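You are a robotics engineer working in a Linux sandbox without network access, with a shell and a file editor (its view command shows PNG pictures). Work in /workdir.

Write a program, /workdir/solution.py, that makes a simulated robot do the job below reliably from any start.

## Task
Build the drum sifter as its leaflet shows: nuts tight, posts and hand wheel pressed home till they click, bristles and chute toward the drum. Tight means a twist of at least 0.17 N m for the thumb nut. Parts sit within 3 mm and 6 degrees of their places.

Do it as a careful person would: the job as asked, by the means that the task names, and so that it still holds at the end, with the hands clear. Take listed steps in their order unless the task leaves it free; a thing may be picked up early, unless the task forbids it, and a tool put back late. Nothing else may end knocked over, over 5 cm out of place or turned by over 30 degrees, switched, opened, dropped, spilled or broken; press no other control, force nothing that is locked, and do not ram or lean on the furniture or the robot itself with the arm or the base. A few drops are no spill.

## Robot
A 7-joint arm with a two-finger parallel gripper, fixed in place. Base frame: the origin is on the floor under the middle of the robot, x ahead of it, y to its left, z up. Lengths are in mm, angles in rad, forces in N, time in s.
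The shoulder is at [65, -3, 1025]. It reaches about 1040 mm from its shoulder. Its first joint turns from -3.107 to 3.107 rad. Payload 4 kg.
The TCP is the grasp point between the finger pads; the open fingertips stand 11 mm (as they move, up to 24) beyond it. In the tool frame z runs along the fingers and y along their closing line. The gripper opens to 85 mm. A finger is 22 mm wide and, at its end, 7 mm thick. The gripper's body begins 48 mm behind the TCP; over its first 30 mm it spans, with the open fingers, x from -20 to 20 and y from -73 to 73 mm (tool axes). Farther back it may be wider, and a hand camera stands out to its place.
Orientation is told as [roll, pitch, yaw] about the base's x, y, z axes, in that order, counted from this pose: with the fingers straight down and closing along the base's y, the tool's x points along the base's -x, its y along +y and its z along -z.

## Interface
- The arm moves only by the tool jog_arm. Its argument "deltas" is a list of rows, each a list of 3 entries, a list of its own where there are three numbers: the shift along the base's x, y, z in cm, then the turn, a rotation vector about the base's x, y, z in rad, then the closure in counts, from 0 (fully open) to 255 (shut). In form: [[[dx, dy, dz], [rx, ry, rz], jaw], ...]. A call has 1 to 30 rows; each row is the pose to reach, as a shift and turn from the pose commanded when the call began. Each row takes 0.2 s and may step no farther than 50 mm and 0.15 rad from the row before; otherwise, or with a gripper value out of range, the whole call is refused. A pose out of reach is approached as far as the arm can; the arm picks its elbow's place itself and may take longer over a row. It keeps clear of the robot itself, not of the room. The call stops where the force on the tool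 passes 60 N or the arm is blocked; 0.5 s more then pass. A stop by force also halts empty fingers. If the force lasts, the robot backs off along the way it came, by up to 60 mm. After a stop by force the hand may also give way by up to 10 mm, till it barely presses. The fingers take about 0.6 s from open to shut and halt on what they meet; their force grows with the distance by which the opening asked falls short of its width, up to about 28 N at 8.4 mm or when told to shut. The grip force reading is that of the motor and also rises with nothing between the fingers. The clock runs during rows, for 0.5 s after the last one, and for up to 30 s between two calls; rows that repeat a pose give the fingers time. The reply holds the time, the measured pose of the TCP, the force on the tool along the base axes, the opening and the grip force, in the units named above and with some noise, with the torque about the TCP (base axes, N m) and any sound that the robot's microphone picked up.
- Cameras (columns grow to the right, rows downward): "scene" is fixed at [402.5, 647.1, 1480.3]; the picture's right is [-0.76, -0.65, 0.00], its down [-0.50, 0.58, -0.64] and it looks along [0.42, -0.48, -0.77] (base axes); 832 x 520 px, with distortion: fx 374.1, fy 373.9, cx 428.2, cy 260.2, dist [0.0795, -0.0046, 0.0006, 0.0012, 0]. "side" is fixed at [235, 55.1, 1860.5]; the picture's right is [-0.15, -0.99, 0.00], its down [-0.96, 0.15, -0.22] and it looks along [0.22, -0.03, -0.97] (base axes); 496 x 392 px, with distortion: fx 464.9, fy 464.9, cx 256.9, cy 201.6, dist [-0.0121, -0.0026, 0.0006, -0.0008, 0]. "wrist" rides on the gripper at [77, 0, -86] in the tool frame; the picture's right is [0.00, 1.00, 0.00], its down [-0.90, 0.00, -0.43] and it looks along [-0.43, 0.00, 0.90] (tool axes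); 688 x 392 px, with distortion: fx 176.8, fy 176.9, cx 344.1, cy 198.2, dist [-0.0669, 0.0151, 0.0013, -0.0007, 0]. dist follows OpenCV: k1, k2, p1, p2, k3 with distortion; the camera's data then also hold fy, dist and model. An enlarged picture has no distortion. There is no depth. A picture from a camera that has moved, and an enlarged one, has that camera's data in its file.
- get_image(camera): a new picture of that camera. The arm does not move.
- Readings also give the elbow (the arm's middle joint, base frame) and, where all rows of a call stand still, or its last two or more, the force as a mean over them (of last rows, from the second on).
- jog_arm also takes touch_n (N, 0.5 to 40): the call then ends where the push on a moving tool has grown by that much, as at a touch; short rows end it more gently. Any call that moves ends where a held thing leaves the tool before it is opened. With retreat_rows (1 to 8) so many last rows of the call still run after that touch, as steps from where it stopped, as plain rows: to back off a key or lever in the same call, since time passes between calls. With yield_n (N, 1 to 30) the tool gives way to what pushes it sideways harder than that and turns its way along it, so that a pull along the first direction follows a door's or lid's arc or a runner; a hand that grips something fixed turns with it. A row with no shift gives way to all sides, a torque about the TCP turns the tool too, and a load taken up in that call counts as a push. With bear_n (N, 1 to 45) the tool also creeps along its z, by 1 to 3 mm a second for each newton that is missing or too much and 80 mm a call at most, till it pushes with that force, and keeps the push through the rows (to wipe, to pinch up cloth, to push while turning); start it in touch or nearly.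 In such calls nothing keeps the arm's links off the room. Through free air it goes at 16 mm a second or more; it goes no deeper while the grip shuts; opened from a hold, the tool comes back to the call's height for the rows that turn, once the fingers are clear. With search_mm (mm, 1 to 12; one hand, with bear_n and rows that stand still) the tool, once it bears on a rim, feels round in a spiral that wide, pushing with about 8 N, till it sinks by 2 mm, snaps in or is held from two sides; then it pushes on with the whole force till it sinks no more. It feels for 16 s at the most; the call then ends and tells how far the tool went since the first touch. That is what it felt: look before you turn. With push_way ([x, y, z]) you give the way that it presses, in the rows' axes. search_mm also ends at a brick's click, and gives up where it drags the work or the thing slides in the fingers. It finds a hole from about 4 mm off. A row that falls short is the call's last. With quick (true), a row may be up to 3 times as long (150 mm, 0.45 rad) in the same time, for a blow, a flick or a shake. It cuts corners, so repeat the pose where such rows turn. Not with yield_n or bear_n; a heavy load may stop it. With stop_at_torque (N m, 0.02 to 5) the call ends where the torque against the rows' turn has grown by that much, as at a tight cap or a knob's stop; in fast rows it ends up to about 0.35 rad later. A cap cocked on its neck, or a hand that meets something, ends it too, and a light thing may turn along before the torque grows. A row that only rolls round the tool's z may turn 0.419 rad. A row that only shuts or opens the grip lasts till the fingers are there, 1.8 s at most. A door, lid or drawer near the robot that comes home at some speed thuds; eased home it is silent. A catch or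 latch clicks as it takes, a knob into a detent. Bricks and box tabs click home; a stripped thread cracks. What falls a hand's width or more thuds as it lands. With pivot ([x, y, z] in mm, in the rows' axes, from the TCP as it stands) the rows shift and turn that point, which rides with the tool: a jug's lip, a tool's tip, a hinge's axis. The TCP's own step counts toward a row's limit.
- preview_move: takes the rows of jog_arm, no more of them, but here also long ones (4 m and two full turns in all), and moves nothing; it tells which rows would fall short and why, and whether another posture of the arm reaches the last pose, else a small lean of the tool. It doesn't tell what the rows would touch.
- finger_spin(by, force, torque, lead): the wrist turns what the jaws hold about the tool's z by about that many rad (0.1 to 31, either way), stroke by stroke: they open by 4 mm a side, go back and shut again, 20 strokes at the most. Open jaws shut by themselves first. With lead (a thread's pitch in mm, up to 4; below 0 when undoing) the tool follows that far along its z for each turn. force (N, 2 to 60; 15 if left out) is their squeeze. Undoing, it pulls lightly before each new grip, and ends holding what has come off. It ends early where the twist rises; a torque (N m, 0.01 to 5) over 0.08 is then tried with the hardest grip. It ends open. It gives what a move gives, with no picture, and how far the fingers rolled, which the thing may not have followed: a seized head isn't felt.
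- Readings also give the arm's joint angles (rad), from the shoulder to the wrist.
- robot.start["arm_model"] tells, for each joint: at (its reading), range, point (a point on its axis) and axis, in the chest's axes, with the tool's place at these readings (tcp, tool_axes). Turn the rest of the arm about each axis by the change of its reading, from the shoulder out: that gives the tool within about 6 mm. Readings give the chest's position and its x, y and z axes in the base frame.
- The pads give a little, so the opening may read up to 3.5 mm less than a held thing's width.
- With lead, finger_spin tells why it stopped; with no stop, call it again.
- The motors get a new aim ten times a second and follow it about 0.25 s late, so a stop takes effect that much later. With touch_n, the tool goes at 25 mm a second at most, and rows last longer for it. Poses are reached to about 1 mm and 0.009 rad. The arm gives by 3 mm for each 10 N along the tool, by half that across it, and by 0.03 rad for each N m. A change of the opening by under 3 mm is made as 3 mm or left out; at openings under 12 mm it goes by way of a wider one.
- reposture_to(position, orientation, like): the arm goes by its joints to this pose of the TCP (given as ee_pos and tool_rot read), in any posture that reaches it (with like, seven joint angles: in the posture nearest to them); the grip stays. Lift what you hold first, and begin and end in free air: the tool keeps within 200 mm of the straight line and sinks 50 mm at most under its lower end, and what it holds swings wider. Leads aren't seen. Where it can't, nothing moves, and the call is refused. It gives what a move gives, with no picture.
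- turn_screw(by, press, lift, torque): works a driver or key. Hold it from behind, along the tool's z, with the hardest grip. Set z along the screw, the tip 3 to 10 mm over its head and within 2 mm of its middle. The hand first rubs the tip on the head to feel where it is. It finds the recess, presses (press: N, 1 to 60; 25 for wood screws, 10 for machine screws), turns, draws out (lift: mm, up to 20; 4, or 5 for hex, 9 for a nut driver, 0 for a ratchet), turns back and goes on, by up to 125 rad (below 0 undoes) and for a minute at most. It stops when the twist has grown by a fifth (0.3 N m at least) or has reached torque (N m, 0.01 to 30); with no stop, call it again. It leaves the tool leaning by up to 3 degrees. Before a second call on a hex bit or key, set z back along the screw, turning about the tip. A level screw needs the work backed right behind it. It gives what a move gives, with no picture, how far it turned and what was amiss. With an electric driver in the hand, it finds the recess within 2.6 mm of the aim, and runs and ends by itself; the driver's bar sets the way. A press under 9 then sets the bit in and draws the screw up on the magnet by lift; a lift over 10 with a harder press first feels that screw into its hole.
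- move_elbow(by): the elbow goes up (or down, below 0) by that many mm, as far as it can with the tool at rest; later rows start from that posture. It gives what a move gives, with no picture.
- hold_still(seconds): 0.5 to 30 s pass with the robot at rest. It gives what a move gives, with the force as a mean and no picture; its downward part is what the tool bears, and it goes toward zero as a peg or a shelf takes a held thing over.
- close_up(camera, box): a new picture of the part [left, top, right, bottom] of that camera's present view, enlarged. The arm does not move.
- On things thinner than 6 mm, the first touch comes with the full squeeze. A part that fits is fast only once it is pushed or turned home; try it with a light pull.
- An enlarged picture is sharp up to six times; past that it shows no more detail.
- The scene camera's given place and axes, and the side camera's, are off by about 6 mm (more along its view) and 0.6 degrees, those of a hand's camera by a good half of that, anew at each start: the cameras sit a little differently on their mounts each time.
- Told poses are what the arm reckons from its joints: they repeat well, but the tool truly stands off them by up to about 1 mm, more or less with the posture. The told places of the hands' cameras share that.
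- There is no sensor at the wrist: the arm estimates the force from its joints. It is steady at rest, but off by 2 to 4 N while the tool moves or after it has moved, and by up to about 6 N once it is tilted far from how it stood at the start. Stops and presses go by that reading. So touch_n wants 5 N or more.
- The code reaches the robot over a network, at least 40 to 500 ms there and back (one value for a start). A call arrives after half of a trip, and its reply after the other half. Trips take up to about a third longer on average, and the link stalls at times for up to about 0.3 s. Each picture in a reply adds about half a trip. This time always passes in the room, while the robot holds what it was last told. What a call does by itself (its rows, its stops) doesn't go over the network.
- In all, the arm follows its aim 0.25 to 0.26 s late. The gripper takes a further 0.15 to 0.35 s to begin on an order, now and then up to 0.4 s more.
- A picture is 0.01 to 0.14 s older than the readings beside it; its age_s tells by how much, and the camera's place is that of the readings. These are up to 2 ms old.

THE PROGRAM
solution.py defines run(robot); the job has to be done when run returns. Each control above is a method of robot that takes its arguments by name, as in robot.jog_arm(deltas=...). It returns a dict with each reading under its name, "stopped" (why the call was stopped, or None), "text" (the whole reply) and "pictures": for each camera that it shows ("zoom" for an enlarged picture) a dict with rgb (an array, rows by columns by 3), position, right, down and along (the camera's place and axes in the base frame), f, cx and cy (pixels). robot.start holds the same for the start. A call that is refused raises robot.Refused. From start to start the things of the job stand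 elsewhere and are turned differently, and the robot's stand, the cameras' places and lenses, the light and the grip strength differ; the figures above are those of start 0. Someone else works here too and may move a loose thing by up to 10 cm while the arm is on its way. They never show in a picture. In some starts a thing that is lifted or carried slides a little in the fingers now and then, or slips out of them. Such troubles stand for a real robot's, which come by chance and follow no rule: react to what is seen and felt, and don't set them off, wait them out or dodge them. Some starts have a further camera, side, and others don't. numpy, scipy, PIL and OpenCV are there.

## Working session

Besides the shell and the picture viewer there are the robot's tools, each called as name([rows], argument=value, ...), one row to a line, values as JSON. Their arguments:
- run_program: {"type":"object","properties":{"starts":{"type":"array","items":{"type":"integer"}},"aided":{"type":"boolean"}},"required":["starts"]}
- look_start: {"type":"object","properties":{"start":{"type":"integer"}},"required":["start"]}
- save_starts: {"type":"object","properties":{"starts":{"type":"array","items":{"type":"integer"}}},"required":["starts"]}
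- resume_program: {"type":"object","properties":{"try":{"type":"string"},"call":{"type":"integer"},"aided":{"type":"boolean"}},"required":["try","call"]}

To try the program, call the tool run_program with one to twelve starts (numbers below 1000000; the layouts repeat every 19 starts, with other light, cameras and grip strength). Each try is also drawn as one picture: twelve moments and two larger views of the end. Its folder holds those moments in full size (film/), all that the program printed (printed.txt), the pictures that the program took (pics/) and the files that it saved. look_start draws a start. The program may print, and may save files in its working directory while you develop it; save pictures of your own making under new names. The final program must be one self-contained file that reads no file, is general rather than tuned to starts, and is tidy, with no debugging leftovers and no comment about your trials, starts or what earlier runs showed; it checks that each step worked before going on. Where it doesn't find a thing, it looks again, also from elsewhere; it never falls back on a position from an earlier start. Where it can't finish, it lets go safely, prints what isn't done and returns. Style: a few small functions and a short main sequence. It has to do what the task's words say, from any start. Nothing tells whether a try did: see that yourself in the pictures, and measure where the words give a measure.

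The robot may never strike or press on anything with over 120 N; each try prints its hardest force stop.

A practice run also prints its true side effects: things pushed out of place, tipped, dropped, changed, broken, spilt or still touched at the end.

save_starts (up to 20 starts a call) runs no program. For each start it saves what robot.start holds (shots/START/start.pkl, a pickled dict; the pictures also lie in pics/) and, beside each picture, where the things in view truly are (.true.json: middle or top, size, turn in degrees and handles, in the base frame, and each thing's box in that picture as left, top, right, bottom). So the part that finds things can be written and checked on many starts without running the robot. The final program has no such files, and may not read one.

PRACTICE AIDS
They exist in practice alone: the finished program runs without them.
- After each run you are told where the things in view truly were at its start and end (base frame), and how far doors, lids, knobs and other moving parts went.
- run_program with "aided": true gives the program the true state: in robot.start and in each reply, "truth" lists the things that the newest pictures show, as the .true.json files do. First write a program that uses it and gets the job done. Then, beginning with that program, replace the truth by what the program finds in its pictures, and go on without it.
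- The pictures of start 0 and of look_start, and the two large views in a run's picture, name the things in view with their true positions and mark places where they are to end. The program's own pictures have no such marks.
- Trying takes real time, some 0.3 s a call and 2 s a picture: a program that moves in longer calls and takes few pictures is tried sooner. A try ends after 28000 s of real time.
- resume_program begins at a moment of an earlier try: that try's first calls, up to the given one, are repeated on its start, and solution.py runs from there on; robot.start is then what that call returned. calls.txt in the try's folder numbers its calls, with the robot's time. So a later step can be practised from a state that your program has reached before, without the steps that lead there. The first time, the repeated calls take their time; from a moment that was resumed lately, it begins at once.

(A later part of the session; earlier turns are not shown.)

View /workdir/pics/a.png

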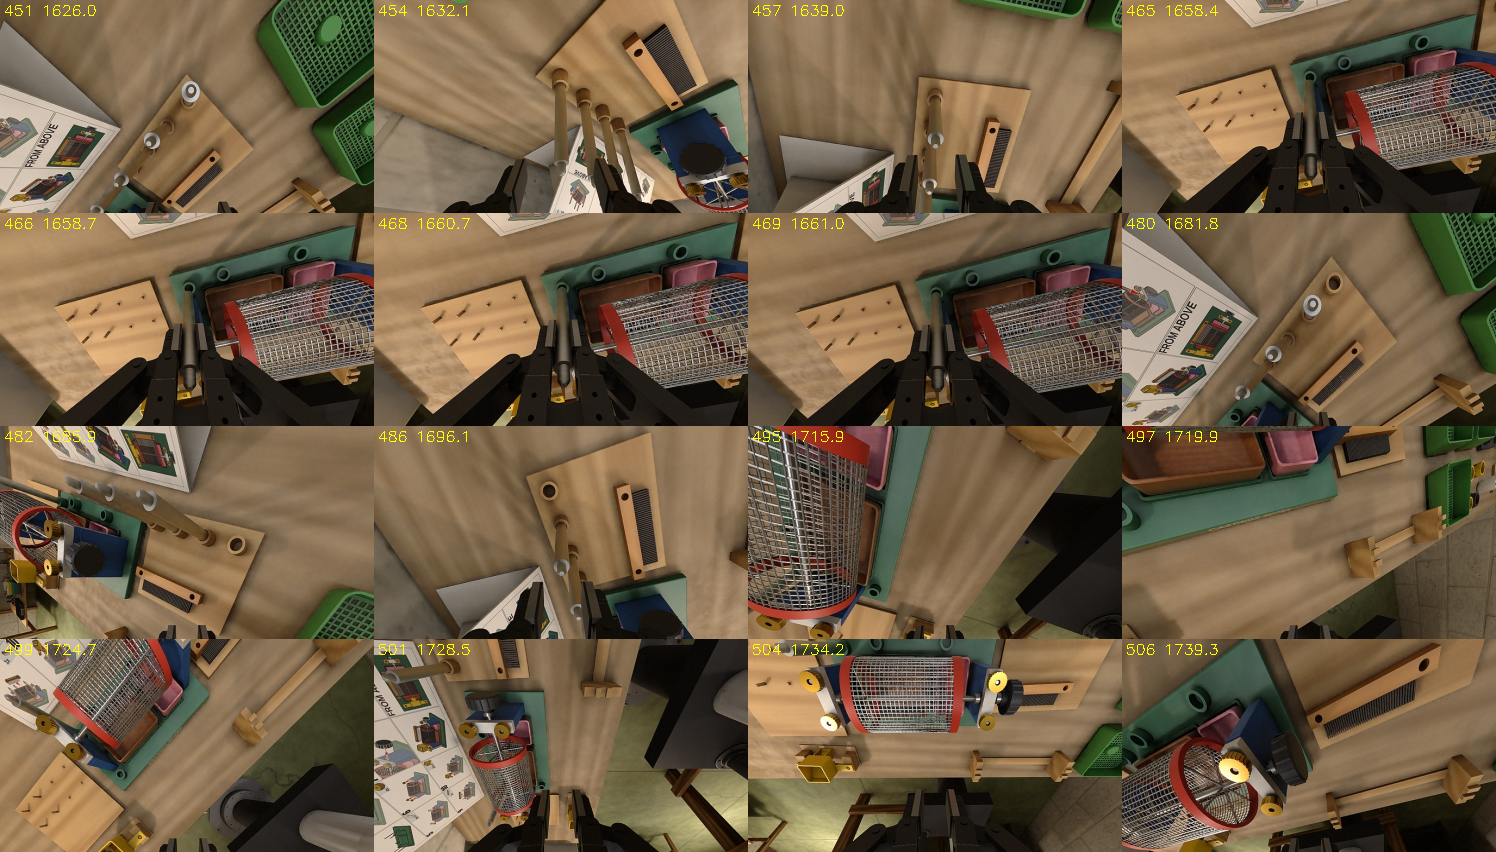

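run_program(starts=[407,408,409,410,411,412,413])

```text
start 407: the program ran to its end; ended at 1905 s after 638 calls; force stops 0; side effects: none; picture: runs/046_start407/film.png
truly, at the start (base frame, mm): long catch pan middle [333.0, 160.0, 755.0], turned -89.0 degrees; short catch pan middle [326.0, 42.0, 755.0], turned -79.0 degrees; drum stand middle [555.0, 455.0, 799.0], turned -90.0 degrees; axle keeper middle [695.0, 438.0, 746.0], turned -12.0 degrees; drum stand middle [555.0, 405.0, 799.0], turned -90.0 degrees; axle keeper middle [574.0, 262.0, 749.0], turned 81.0 degrees; mesh drum middle [309.0, -181.0, 802.0], turned -179.0 degrees; drum brush middle [757.0, -236.0, 749.0], turned 166.0 degrees; feed hopper middle [317.0, 392.0, 787.0], turned 5.0 degrees; thumb nut middle [334.0, 527.0, 747.0], turned 140.0 degrees; thumb nut middle [421.0, 427.0, 756.0], turned 110.0 degrees; thumb nut middle [664.0, 507.0, 747.0], turned 1.0 degrees; thumb nut middle [570.0, 322.0, 756.0], turned -148.0 degrees; hand wheel middle [544.0, -114.0, 761.0], turned 54.0 degrees; metal post middle [606.0, -104.0, 824.0], turned -92.0 degrees; metal post middle [605.0, -154.0, 824.0], turned -92.0 degrees
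truly, at the end (base frame, mm): long catch pan middle [525.0, 131.0, 773.0], turned -90.0 degrees; short catch pan middle [525.0, 25.0, 773.0], turned 90.0 degrees; drum stand middle [524.0, -25.0, 808.0], turned -90.0 degrees; axle keeper middle [525.0, -26.0, 864.0], turned -90.0 degrees; drum stand middle [525.0, 215.0, 808.0], turned -90.0 degrees; axle keeper middle [525.0, 215.0, 864.0], turned 90.0 degrees; mesh drum middle [525.0, 84.0, 852.0], turned 180.0 degrees; drum brush middle [579.0, 94.0, 905.0], turned -90.0 degrees; feed hopper middle [525.0, 202.0, 907.0], turned -90.0 degrees; thumb nut middle [498.0, 215.0, 877.0], turned 106.0 degrees; thumb nut middle [552.0, -25.0, 877.0], turned 88.0 degrees; thumb nut middle [498.0, -25.0, 877.0], turned -179.0 degrees; thumb nut middle [552.0, 215.0, 877.0], turned -163.0 degrees; hand wheel middle [525.0, -58.0, 852.0], turned 0.0 degrees; metal post middle [593.0, 154.0, 833.0], turned -19.0 degrees; metal post middle [585.0, 214.0, 833.0], turned -5.0 degrees

start 408: the program ran to its end; ended at 2110 s after 645 calls; force stops 0; side effects: none; picture: runs/046_start408/film.png
truly, at the start (base frame, mm): long catch pan middle [326.0, 218.0, 755.0], turned -89.0 degrees; short catch pan middle [336.0, 87.0, 755.0], turned -116.0 degrees; drum stand middle [547.0, 518.0, 799.0], turned -88.0 degrees; axle keeper middle [426.0, 510.0, 755.0], turned 130.0 degrees; drum stand middle [548.0, 468.0, 799.0], turned -88.0 degrees; axle keeper middle [532.0, 345.0, 755.0], turned 106.0 degrees; mesh drum middle [333.0, -141.0, 802.0], turned -175.0 degrees; drum brush middle [768.0, -204.0, 749.0], turned -18.0 degrees; feed hopper middle [287.0, 460.0, 784.0], turned 150.0 degrees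; thumb nut middle [476.0, 646.0, 747.0], turned -84.0 degrees; thumb nut middle [578.0, 626.0, 747.0], turned 1.0 degrees; thumb nut middle [399.0, 315.0, 747.0], turned 103.0 degrees; thumb nut middle [702.0, 412.0, 747.0], turned -136.0 degrees; hand wheel middle [561.0, -264.0, 752.0], turned 24.0 degrees; metal post middle [584.0, -52.0, 824.0], turned -89.0 degrees; metal post middle [584.0, -102.0, 824.0], turned -89.0 degrees
truly, at the end (base frame, mm): long catch pan middle [525.0, 181.0, 773.0], turned -90.0 degrees; short catch pan middle [525.0, 74.0, 773.0], turned 90.0 degrees; drum stand middle [525.0, 265.0, 808.0], turned -90.0 degrees; axle keeper middle [526.0, 25.0, 864.0], turned 90.0 degrees; drum stand middle [525.0, 25.0, 808.0], turned -90.0 degrees; axle keeper middle [526.0, 265.0, 864.0], turned 90.0 degrees; mesh drum middle [525.0, 134.0, 852.0], turned -180.0 degrees; drum brush middle [579.0, 144.0, 905.0], turned -90.0 degrees; feed hopper middle [526.0, 252.0, 907.0], turned -90.0 degrees; thumb nut middle [498.0, 265.0, 877.0], turned -14.0 degrees; thumb nut middle [498.0, 25.0, 877.0], turned 23.0 degrees; thumb nut middle [552.0, 25.0, 877.0], turned 90.0 degrees; thumb nut middle [552.0, 265.0, 877.0], turned 113.0 degrees; hand wheel middle [525.0, -9.0, 852.0], turned -180.0 degrees; metal post middle [593.0, 85.0, 833.0], turned 1.0 degrees; metal post middle [593.0, 205.0, 833.0], turned -58.0 degrees

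start 409: the program ran to its end; ended at 1985 s after 668 calls; force stops 0; side effects: none; picture: runs/046_start409/film.png
truly, at the start (base frame, mm): long catch pan middle [414.0, 204.0, 755.0], turned -92.0 degrees; short catch pan middle [405.0, 95.0, 755.0], turned -90.0 degrees; drum stand middle [627.0, 494.0, 799.0], turned -92.0 degrees; axle keeper middle [493.0, 470.0, 755.0], turned -125.0 degrees; drum stand middle [625.0, 444.0, 799.0], turned -92.0 degrees; axle keeper middle [455.0, 573.0, 746.0], turned 67.0 degrees; mesh drum middle [380.0, -111.0, 802.0], turned -173.0 degrees; drum brush middle [530.0, -153.0, 758.0], turned 92.0 degrees; feed hopper middle [348.0, 441.0, 784.0], turned -155.0 degrees; thumb nut middle [693.0, 607.0, 747.0], turned -96.0 degrees; thumb nut middle [784.0, 390.0, 747.0], turned 106.0 degrees; thumb nut middle [330.0, 313.0, 747.0], turned -59.0 degrees; thumb nut middle [699.0, 231.0, 747.0], turned 14.0 degrees; hand wheel middle [776.0, -148.0, 752.0], turned -12.0 degrees; metal post middle [653.0, -97.0, 824.0], turned -99.0 degrees; metal post middle [645.0, -147.0, 824.0], turned -99.0 degrees
truly, at the end (base frame, mm): long catch pan middle [575.0, 180.0, 773.0], turned 90.0 degrees; short catch pan middle [574.0, 75.0, 773.0], turned 90.0 degrees; drum stand middle [576.0, 265.0, 808.0], turned -90.0 degrees; axle keeper middle [573.0, 24.0, 864.0], turned -90.0 degrees; drum stand middle [573.0, 24.0, 808.0], turned -91.0 degrees; axle keeper middle [575.0, 265.0, 864.0], turned 90.0 degrees; mesh drum middle [574.0, 132.0, 852.0], turned 179.0 degrees; drum brush middle [629.0, 143.0, 905.0], turned -90.0 degrees; feed hopper middle [575.0, 252.0, 907.0], turned -90.0 degrees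; thumb nut middle [601.0, 24.0, 877.0], turned 143.0 degrees; thumb nut middle [547.0, 25.0, 877.0], turned -111.0 degrees; thumb nut middle [548.0, 265.0, 877.0], turned -77.0 degrees; thumb nut middle [602.0, 264.0, 877.0], turned -10.0 degrees; hand wheel middle [572.0, -10.0, 852.0], turned 179.0 degrees; metal post middle [643.0, 204.0, 833.0], turned 177.0 degrees; metal post middle [642.0, 84.0, 833.0], turned 12.0 degrees

start 410: the program ran to its end; ended at 1825 s after 633 calls; force stops 0; side effects: none; picture: runs/046_start410/film.png
truly, at the start (base frame, mm): long catch pan middle [387.0, 159.0, 755.0], turned 3.0 degrees; short catch pan middle [402.0, -3.0, 755.0], turned -80.0 degrees; drum stand middle [605.0, 405.0, 799.0], turned -90.0 degrees; axle keeper middle [563.0, 512.0, 746.0], turned -70.0 degrees; drum stand middle [605.0, 355.0, 799.0], turned -90.0 degrees; axle keeper middle [756.0, 380.0, 746.0], turned 114.0 degrees; mesh drum middle [390.0, -231.0, 802.0], turned 172.0 degrees; drum brush middle [544.0, -203.0, 758.0], turned -90.0 degrees; feed hopper middle [387.0, 305.0, 787.0], turned 0.0 degrees; thumb nut middle [384.0, 449.0, 747.0], turned 159.0 degrees; thumb nut middle [448.0, 322.0, 747.0], turned 114.0 degrees; thumb nut middle [320.0, 277.0, 747.0], turned -35.0 degrees; thumb nut middle [477.0, 444.0, 751.0], turned 7.0 degrees; hand wheel middle [760.0, -364.0, 752.0], turned -48.0 degrees; metal post middle [650.0, -152.0, 824.0], turned -90.0 degrees; metal post middle [650.0, -202.0, 824.0], turned -90.0 degrees
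truly, at the end (base frame, mm): long catch pan middle [575.0, 81.0, 773.0], turned -90.0 degrees; short catch pan middle [576.0, -25.0, 773.0], turned 90.0 degrees; drum stand middle [576.0, 165.0, 808.0], turned -90.0 degrees; axle keeper middle [575.0, -75.0, 864.0], turned -90.0 degrees; drum stand middle [575.0, -75.0, 808.0], turned -90.0 degrees; axle keeper middle [575.0, 166.0, 864.0], turned 90.0 degrees; mesh drum middle [576.0, 34.0, 852.0], turned 180.0 degrees; drum brush middle [629.0, 45.0, 905.0], turned -90.0 degrees; feed hopper middle [575.0, 152.0, 907.0], turned -90.0 degrees; thumb nut middle [548.0, 165.0, 877.0], turned 148.0 degrees; thumb nut middle [548.0, -75.0, 877.0], turned 94.0 degrees; thumb nut middle [602.0, 165.0, 877.0], turned -56.0 degrees; thumb nut middle [602.0, -75.0, 877.0], turned 166.0 degrees; hand wheel middle [575.0, -108.0, 852.0], turned 0.0 degrees; metal post middle [643.0, -15.0, 833.0], turned -116.0 degrees; metal post middle [643.0, 105.0, 833.0], turned 24.0 degrees

start 411: the program ran to its end; ended at 2708 s after 890 calls; force stops 0; side effects: none; picture: runs/046_start411/film.png
truly, at the start (base frame, mm): long catch pan middle [350.0, 228.0, 755.0], turned -11.0 degrees; short catch pan middle [346.0, 91.0, 755.0], turned -105.0 degrees; drum stand middle [541.0, 519.0, 799.0], turned -85.0 degrees; axle keeper middle [588.0, 354.0, 755.0], turned 83.0 degrees; drum stand middle [546.0, 469.0, 799.0], turned -85.0 degrees; axle keeper middle [446.0, 383.0, 755.0], turned 74.0 degrees; mesh drum middle [341.0, -132.0, 802.0], turned -172.0 degrees; drum brush middle [483.0, -100.0, 758.0], turned -91.0 degrees; feed hopper middle [332.0, 444.0, 787.0], turned -8.0 degrees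; thumb nut middle [722.0, 429.0, 747.0], turned -152.0 degrees; thumb nut middle [508.0, 588.0, 747.0], turned 6.0 degrees; thumb nut middle [665.0, 381.0, 747.0], turned -77.0 degrees; thumb nut middle [395.0, 611.0, 747.0], turned -164.0 degrees; hand wheel middle [464.0, -261.0, 752.0], turned 175.0 degrees; metal post middle [590.0, -52.0, 824.0], turned -91.0 degrees; metal post middle [589.0, -102.0, 824.0], turned -91.0 degrees
truly, at the end (base frame, mm): long catch pan middle [525.0, 180.0, 773.0], turned 89.0 degrees; short catch pan middle [524.0, 75.0, 773.0], turned -91.0 degrees; drum stand middle [527.0, 264.0, 808.0], turned -91.0 degrees; axle keeper middle [526.0, 265.0, 864.0], turned 89.0 degrees; drum stand middle [523.0, 24.0, 808.0], turned -90.0 degrees; axle keeper middle [523.0, 25.0, 864.0], turned 89.0 degrees; mesh drum middle [525.0, 132.0, 852.0], turned 179.0 degrees; drum brush middle [579.0, 144.0, 905.0], turned -91.0 degrees; feed hopper middle [527.0, 251.0, 907.0], turned -91.0 degrees; thumb nut middle [550.0, 24.0, 877.0], turned -167.0 degrees; thumb nut middle [553.0, 264.0, 877.0], turned 22.0 degrees; thumb nut middle [496.0, 25.0, 877.0], turned -90.0 degrees; thumb nut middle [499.0, 265.0, 877.0], turned 177.0 degrees; hand wheel middle [523.0, -10.0, 852.0], turned 179.0 degrees; metal post middle [592.0, 83.0, 833.0], turned -138.0 degrees; metal post middle [594.0, 203.0, 833.0], turned 71.0 degrees

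start 412: the program ran to its end; ended at 2209 s after 645 calls; force stops 0; side effects: none; picture: runs/046_start412/film.png
truly, at the start (base frame, mm): long catch pan middle [341.0, 145.0, 755.0], turned 85.0 degrees; short catch pan middle [325.0, 28.0, 755.0], turned -89.0 degrees; drum stand middle [555.0, 405.0, 799.0], turned -90.0 degrees; axle keeper middle [675.0, 298.0, 746.0], turned 167.0 degrees; drum stand middle [555.0, 355.0, 799.0], turned -90.0 degrees; axle keeper middle [528.0, 453.0, 746.0], turned -80.0 degrees; mesh drum middle [324.0, -211.0, 802.0], turned 179.0 degrees; drum brush middle [502.0, -206.0, 758.0], turned -90.0 degrees; feed hopper middle [327.0, 349.0, 787.0], turned 16.0 degrees; thumb nut middle [665.0, 382.0, 747.0], turned 47.0 degrees; thumb nut middle [753.0, 396.0, 747.0], turned -80.0 degrees; thumb nut middle [494.0, 250.0, 756.0], turned 146.0 degrees; thumb nut middle [643.0, 99.0, 747.0], turned -88.0 degrees; hand wheel middle [753.0, -288.0, 752.0], turned -108.0 degrees; metal post middle [608.0, -155.0, 824.0], turned -90.0 degrees; metal post middle [608.0, -205.0, 824.0], turned -90.0 degrees
truly, at the end (base frame, mm): long catch pan middle [525.0, 81.0, 773.0], turned 90.0 degrees; short catch pan middle [526.0, -25.0, 773.0], turned 90.0 degrees; drum stand middle [524.0, 165.0, 808.0], turned -90.0 degrees; axle keeper middle [525.0, 165.0, 864.0], turned 90.0 degrees; drum stand middle [526.0, -76.0, 808.0], turned -90.0 degrees; axle keeper middle [525.0, -76.0, 864.0], turned -90.0 degrees; mesh drum middle [525.0, 35.0, 852.0], turned -180.0 degrees; drum brush middle [579.0, 45.0, 904.0], turned -90.0 degrees; feed hopper middle [525.0, 152.0, 907.0], turned -90.0 degrees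; thumb nut middle [552.0, 165.0, 877.0], turned 13.0 degrees; thumb nut middle [498.0, -75.0, 877.0], turned 139.0 degrees; thumb nut middle [552.0, -75.0, 877.0], turned 104.0 degrees; thumb nut middle [498.0, 165.0, 877.0], turned -110.0 degrees; hand wheel middle [525.0, -108.0, 852.0], turned -180.0 degrees; metal post middle [593.0, 105.0, 833.0], turned 103.0 degrees; metal post middle [585.0, 165.0, 833.0], turned -133.0 degrees

start 413: the program ran to its end; ended at 2139 s after 716 calls; force stops 0; side effects: none; picture: runs/046_start413/film.png
truly, at the start (base frame, mm): long catch pan middle [402.0, 251.0, 755.0], turned 8.0 degrees; short catch pan middle [379.0, 135.0, 755.0], turned -103.0 degrees; drum stand middle [589.0, 521.0, 799.0], turned -87.0 degrees; axle keeper middle [532.0, 593.0, 746.0], turned 121.0 degrees; drum stand middle [592.0, 471.0, 799.0], turned -87.0 degrees; axle keeper middle [688.0, 365.0, 746.0], turned -176.0 degrees; mesh drum middle [383.0, -118.0, 802.0], turned -171.0 degrees; drum brush middle [556.0, -134.0, 758.0], turned -95.0 degrees; feed hopper middle [408.0, 567.0, 761.0], turned -168.0 degrees; thumb nut middle [532.0, 422.0, 756.0], turned -84.0 degrees; thumb nut middle [771.0, 423.0, 747.0], turned 100.0 degrees; thumb nut middle [695.0, 191.0, 747.0], turned 73.0 degrees; thumb nut middle [478.0, 423.0, 756.0], turned -22.0 degrees; hand wheel middle [528.0, -252.0, 761.0], turned 25.0 degrees; metal post middle [666.0, -93.0, 824.0], turned -95.0 degrees; metal post middle [662.0, -143.0, 824.0], turned -95.0 degrees
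truly, at the end (base frame, mm): long catch pan middle [574.0, 180.0, 773.0], turned 90.0 degrees; short catch pan middle [574.0, 76.0, 773.0], turned 90.0 degrees; drum stand middle [575.0, 265.0, 808.0], turned -90.0 degrees; axle keeper middle [575.0, 24.0, 864.0], turned 90.0 degrees; drum stand middle [575.0, 25.0, 808.0], turned -90.0 degrees; axle keeper middle [575.0, 265.0, 864.0], turned 90.0 degrees; mesh drum middle [575.0, 132.0, 852.0], turned -180.0 degrees; drum brush middle [629.0, 144.0, 905.0], turned -90.0 degrees; feed hopper middle [576.0, 252.0, 907.0], turned -90.0 degrees; thumb nut middle [548.0, 25.0, 877.0], turned -135.0 degrees; thumb nut middle [602.0, 25.0, 877.0], turned 24.0 degrees; thumb nut middle [602.0, 265.0, 877.0], turned 53.0 degrees; thumb nut middle [548.0, 265.0, 877.0], turned -55.0 degrees; hand wheel middle [575.0, -10.0, 852.0], turned 0.0 degrees; metal post middle [643.0, 85.0, 833.0], turned -164.0 degrees; metal post middle [643.0, 205.0, 833.0], turned -72.0 degrees
```

```bash
cd /workdir; for r in runs/045_start40? runs/046_start4??; do echo "== $r: $(cat $r/printed.txt)"; done; ls runs/046_start411 runs/046_start411/film; python3 - <<'E'
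import glob,cv2,numpy as np
ims=[]
for r in sorted(glob.glob('/workdir/runs/04[56]_start4*'))[4:]:
    i=cv2.imread(r+'/film.png'); print(r,i.shape)
E
```

```text
== runs/045_start400: 
== runs/045_start401: 
== runs/045_start402: Not done: the post and all after it.
== runs/045_start403: 
== runs/045_start404: 
== runs/045_start405: 
== runs/045_start406: 
== runs/046_start407: 
== runs/046_start408: 
== runs/046_start409: 
== runs/046_start410: 
== runs/046_start411: 
== runs/046_start412: 
== runs/046_start413: 
runs/046_start411:
calls.txt
film
film.png
pics
printed.txt
solution.py

runs/046_start411/film:
00_0s.png
01_49s.png
02_114s.png
03_210s.png
04_331s.png
05_521s.png
06_790s.png
07_1136s.png
08_1466s.png
09_1879s.png
10_2316s.png
11_2708s.png
/workdir/runs/045_start404 (1000, 1280, 3)
/workdir/runs/045_start405 (1000, 1280, 3)
/workdir/runs/045_start406 (1000, 1280, 3)
/workdir/runs/046_start407 (1000, 1280, 3)
/workdir/runs/046_start408 (1000, 1280, 3)
/workdir/runs/046_start409 (1000, 1280, 3)
/workdir/runs/046_start410 (1000, 1280, 3)
/workdir/runs/046_start411 (1000, 1280, 3)
/workdir/runs/046_start412 (1000, 1280, 3)
/workdir/runs/046_start413 (1000, 1280, 3)
```

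```bash
cd /workdir && python3 - <<'E'
import glob,cv2,numpy as np
R=sorted(glob.glob('/workdir/runs/04[56]_start4*'))
R=[r for r in R if not r.endswith('402')]
def sheet(rs,name):
    ims=[]
    for r in rs:
        fs=sorted(glob.glob(r+'/pics/*_zoom.png'))
        for f in fs[-2:]:
            i=cv2.resize(cv2.imread(f),(440,250),interpolation=cv2.INTER_AREA); cv2.putText(i,r[-3:],(3,18),0,0.6,(0,255,255),2); ims.append(i)
    while len(ims)%4: ims.append(ims[0]*0)
    cv2.imwrite(name,np.vstack([np.hstack(ims[i:i+4]) for i in range(0,len(ims),4)]))
sheet(R[:6],'pics/a.png'); sheet(R[6:],'pics/b.png')
E
```

```text
(no output)
```

View /workdir/pics/a.png

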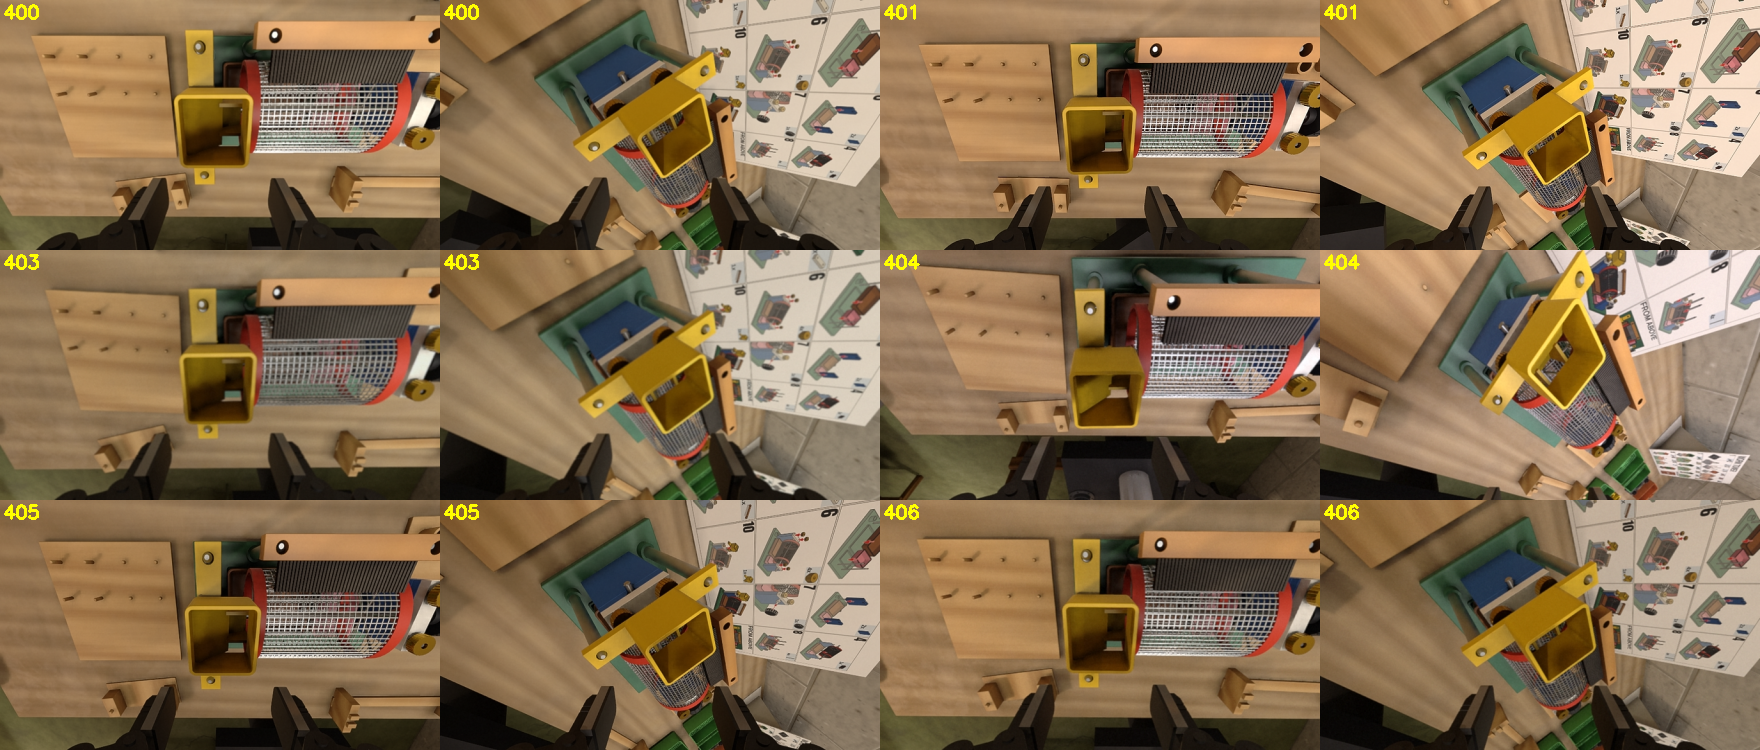

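View /workdir/pics/b.png

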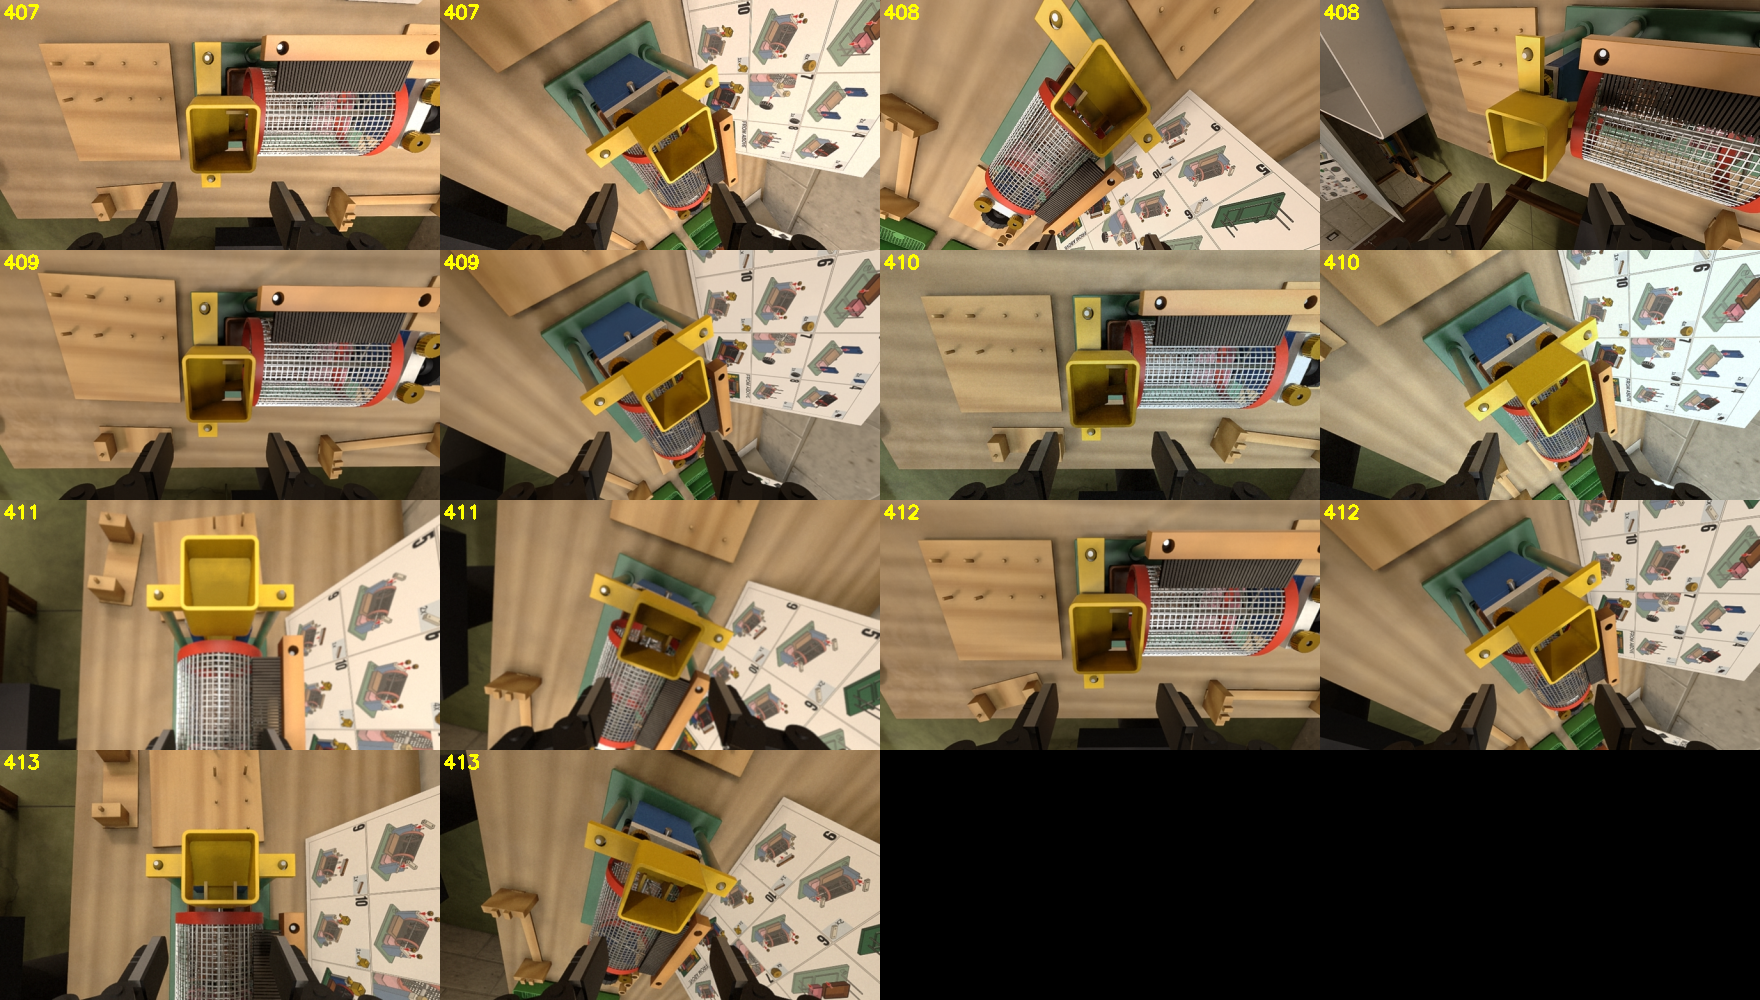

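```bash
cd /workdir && python3 - <<'E'
import glob,cv2,numpy as np
R=sorted(glob.glob('/workdir/runs/04[56]_start4*'))
print([(r[-3:],len(glob.glob(r+'/pics/*_zoom.png'))) for r in R])
def sheet(r,name,cols=13,w=150):
    fs=sorted(glob.glob(r+'/pics/*_zoom.png'))[31:]
    ims=[]
    for k,f in enumerate(fs):
        i=cv2.resize(cv2.imread(f),(w,w*392//688),interpolation=cv2.INTER_AREA); cv2.putText(i,str(k),(2,11),0,0.4,(0,255,255),1); ims.append(i)
    while len(ims)%cols: ims.append(ims[0]*0)
    cv2.imwrite(name,np.vstack([np.hstack(ims[i:i+cols]) for i in range(0,len(ims),cols)]))
sheet('/workdir/runs/046_start411','pics/a.png'); sheet('/workdir/runs/046_start413','pics/b.png')
E
```

```text
[('400', 187), ('401', 197), ('402', 237), ('403', 194), ('404', 190), ('405', 192), ('406', 180), ('407', 188), ('408', 192), ('409', 197), ('410', 193), ('411', 286), ('412', 192), ('413', 213)]
```

View /workdir/pics/a.png

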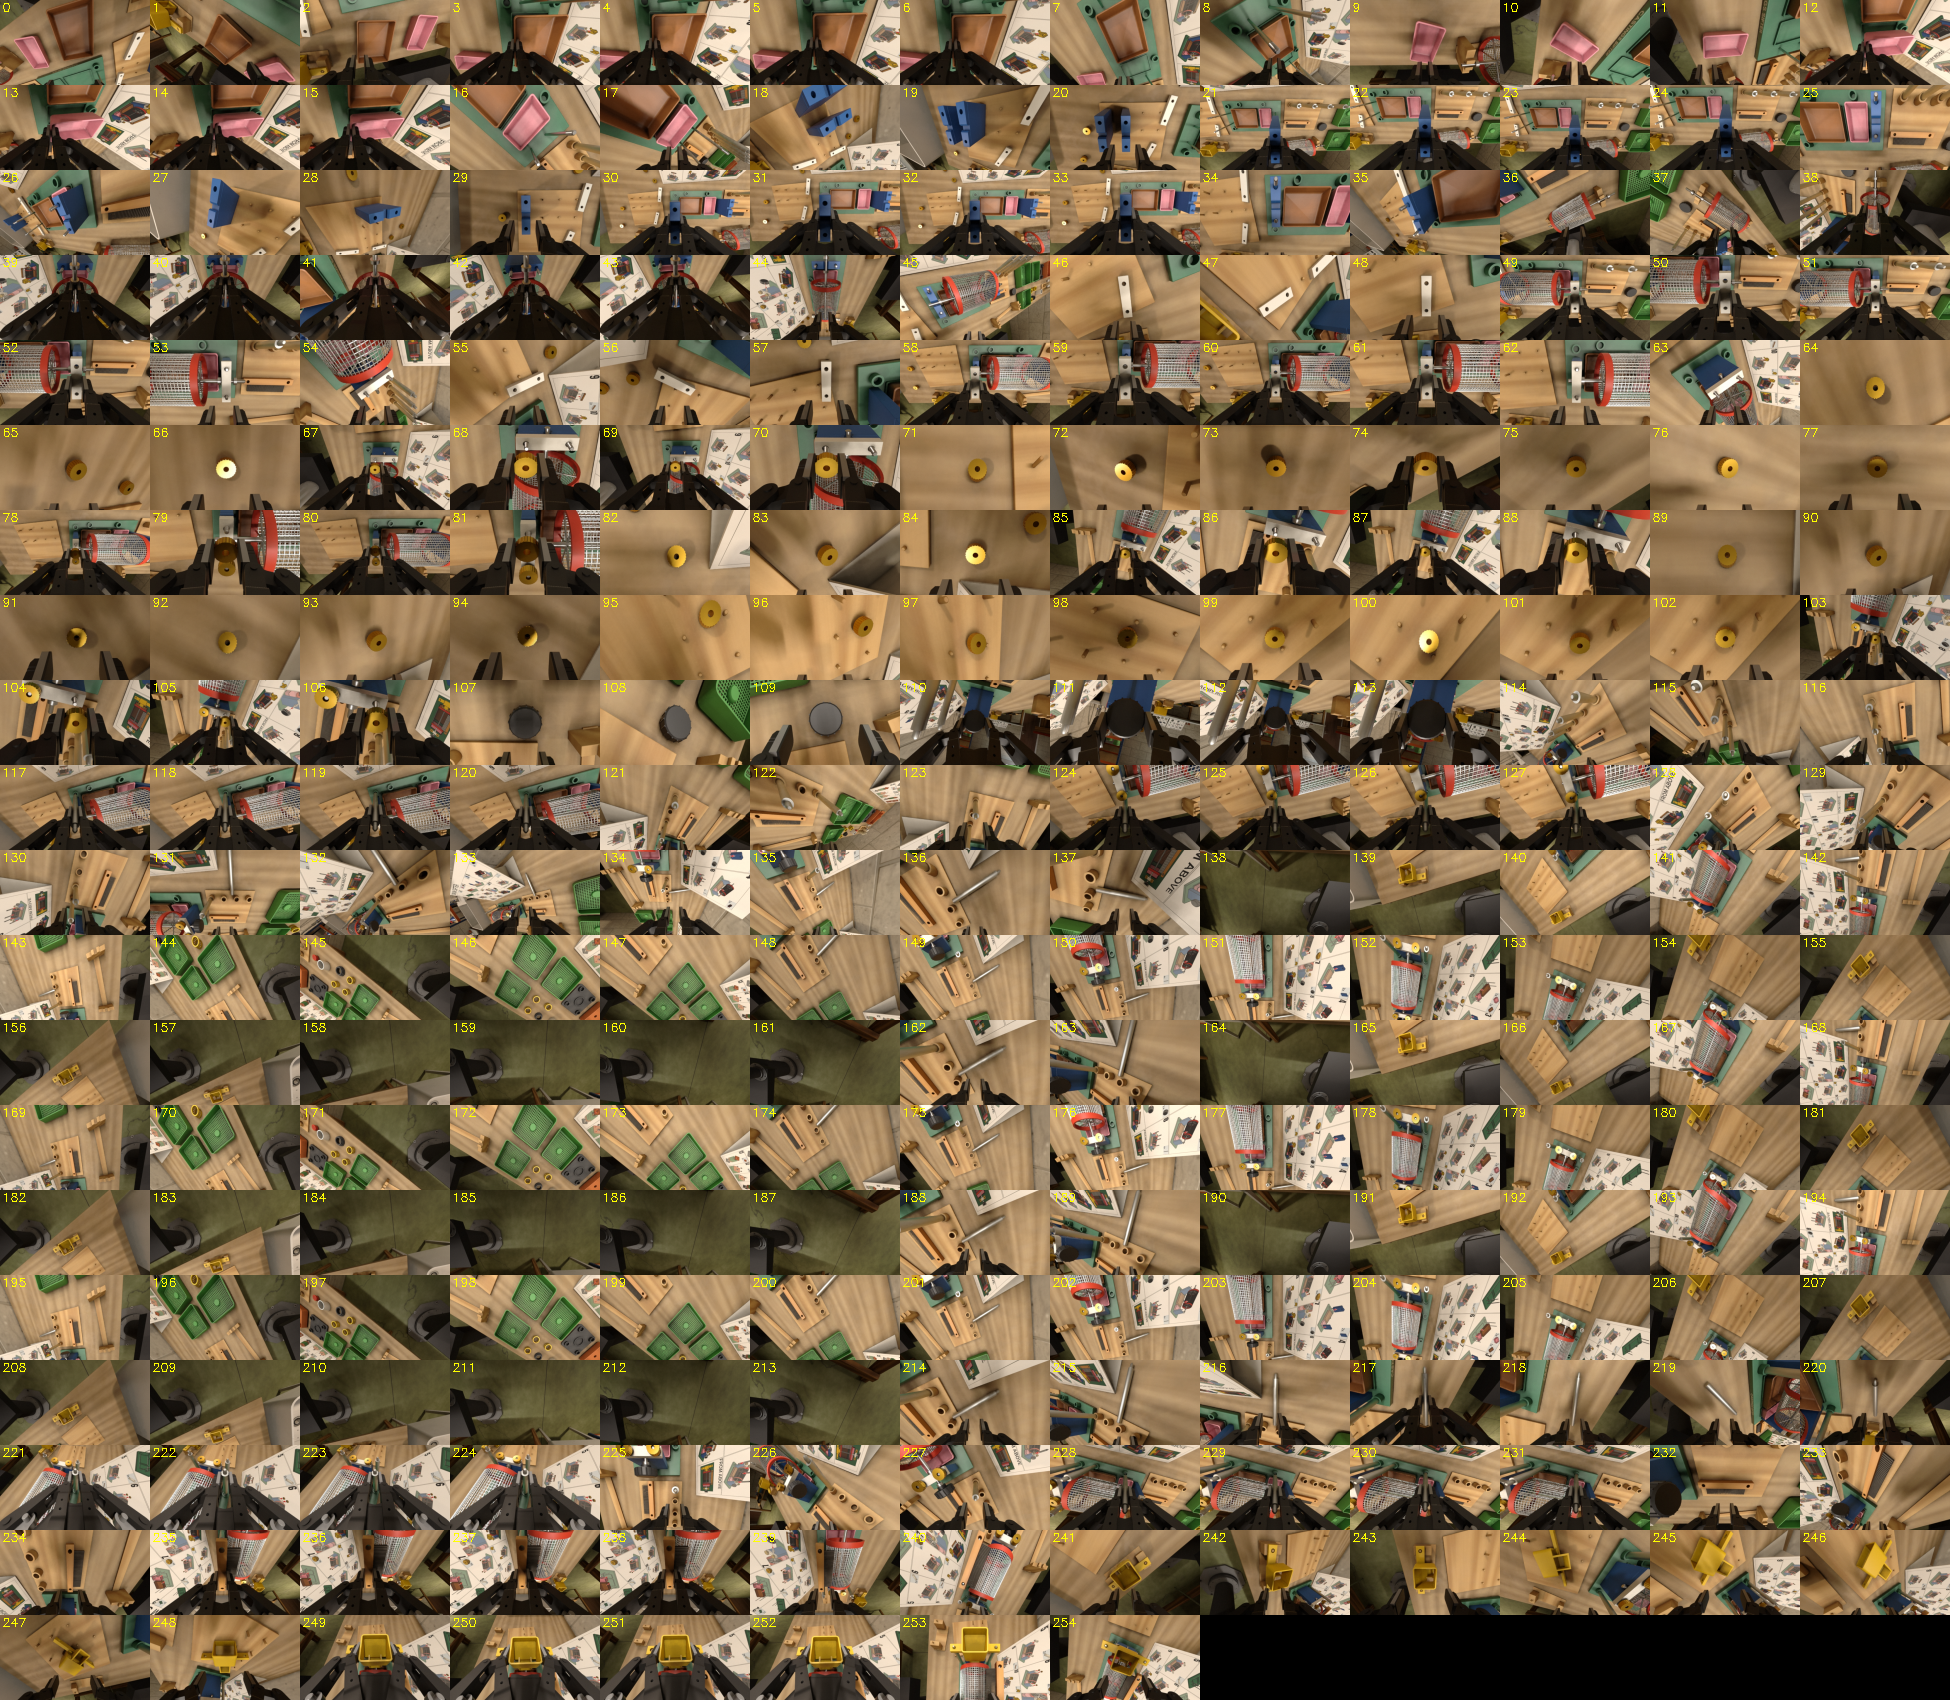

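View /workdir/pics/b.png

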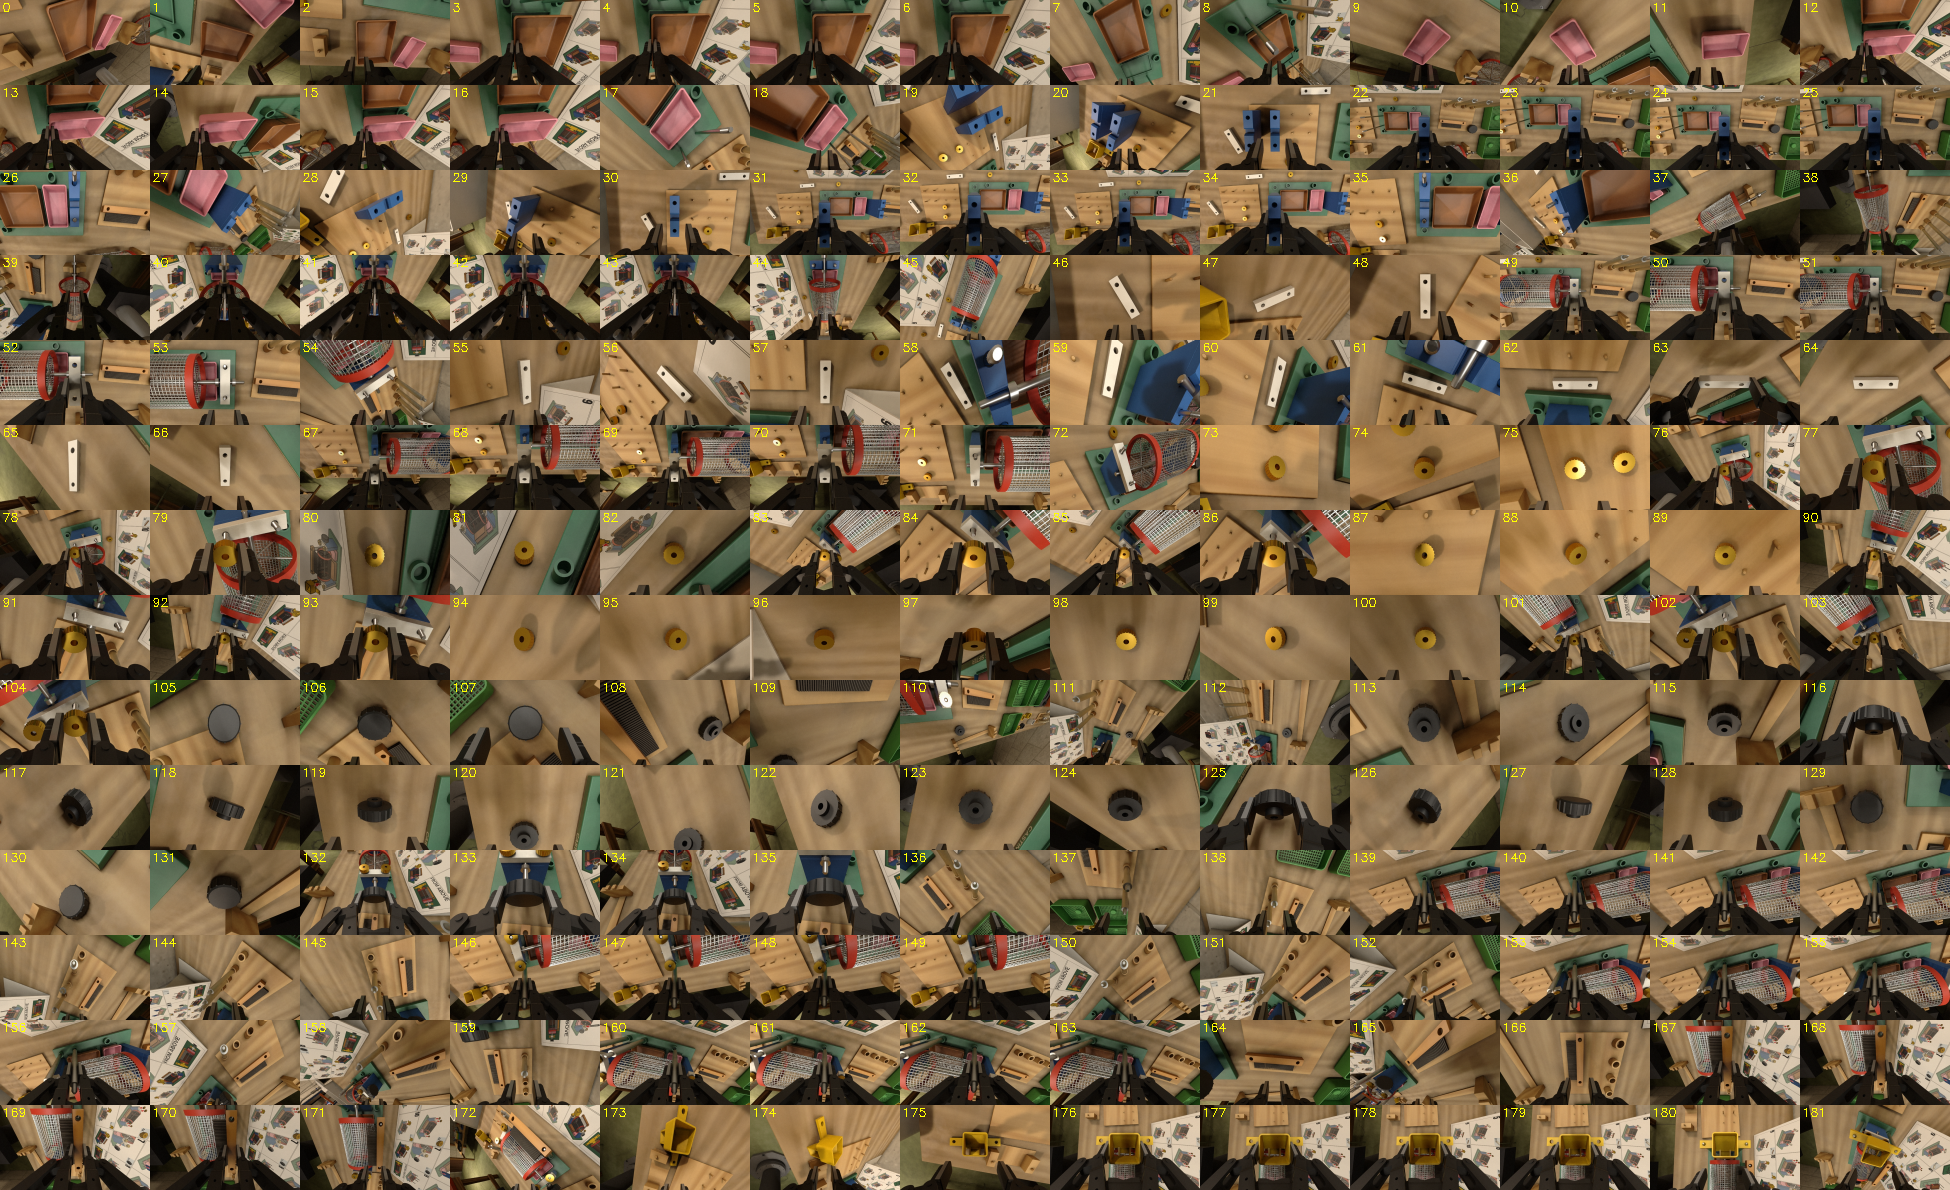

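```bash
cd /workdir && python3 - <<'E'
import glob,cv2,numpy as np
def sheet(r,cols=17,w=116):
    r=glob.glob(f'/workdir/runs/04[56]_start{r}')[0]
    fs=sorted(glob.glob(r+'/pics/*_zoom.png'))[31:]
    ims=[]
    for k,f in enumerate(fs):
        i=cv2.resize(cv2.imread(f),(w,w*392//688),interpolation=cv2.INTER_AREA); cv2.putText(i,(r[-3:]+' ' if k%cols==0 else '')+str(k),(2,10),0,0.35,(0,255,255),1); ims.append(i)
    while len(ims)%cols: ims.append(ims[0]*0)
    return np.vstack([np.hstack(ims[i:i+cols]) for i in range(0,len(ims),cols)]+[np.full((8,cols*w,3),255,'u1')])
for n,rs in zip('abcd',[(404,405,406),(407,408,409),(410,412),(400,401,403)]):
    cv2.imwrite(f'pics/{n}.png',np.vstack([sheet(r) for r in rs]))
E
```

```text
(no output)
```

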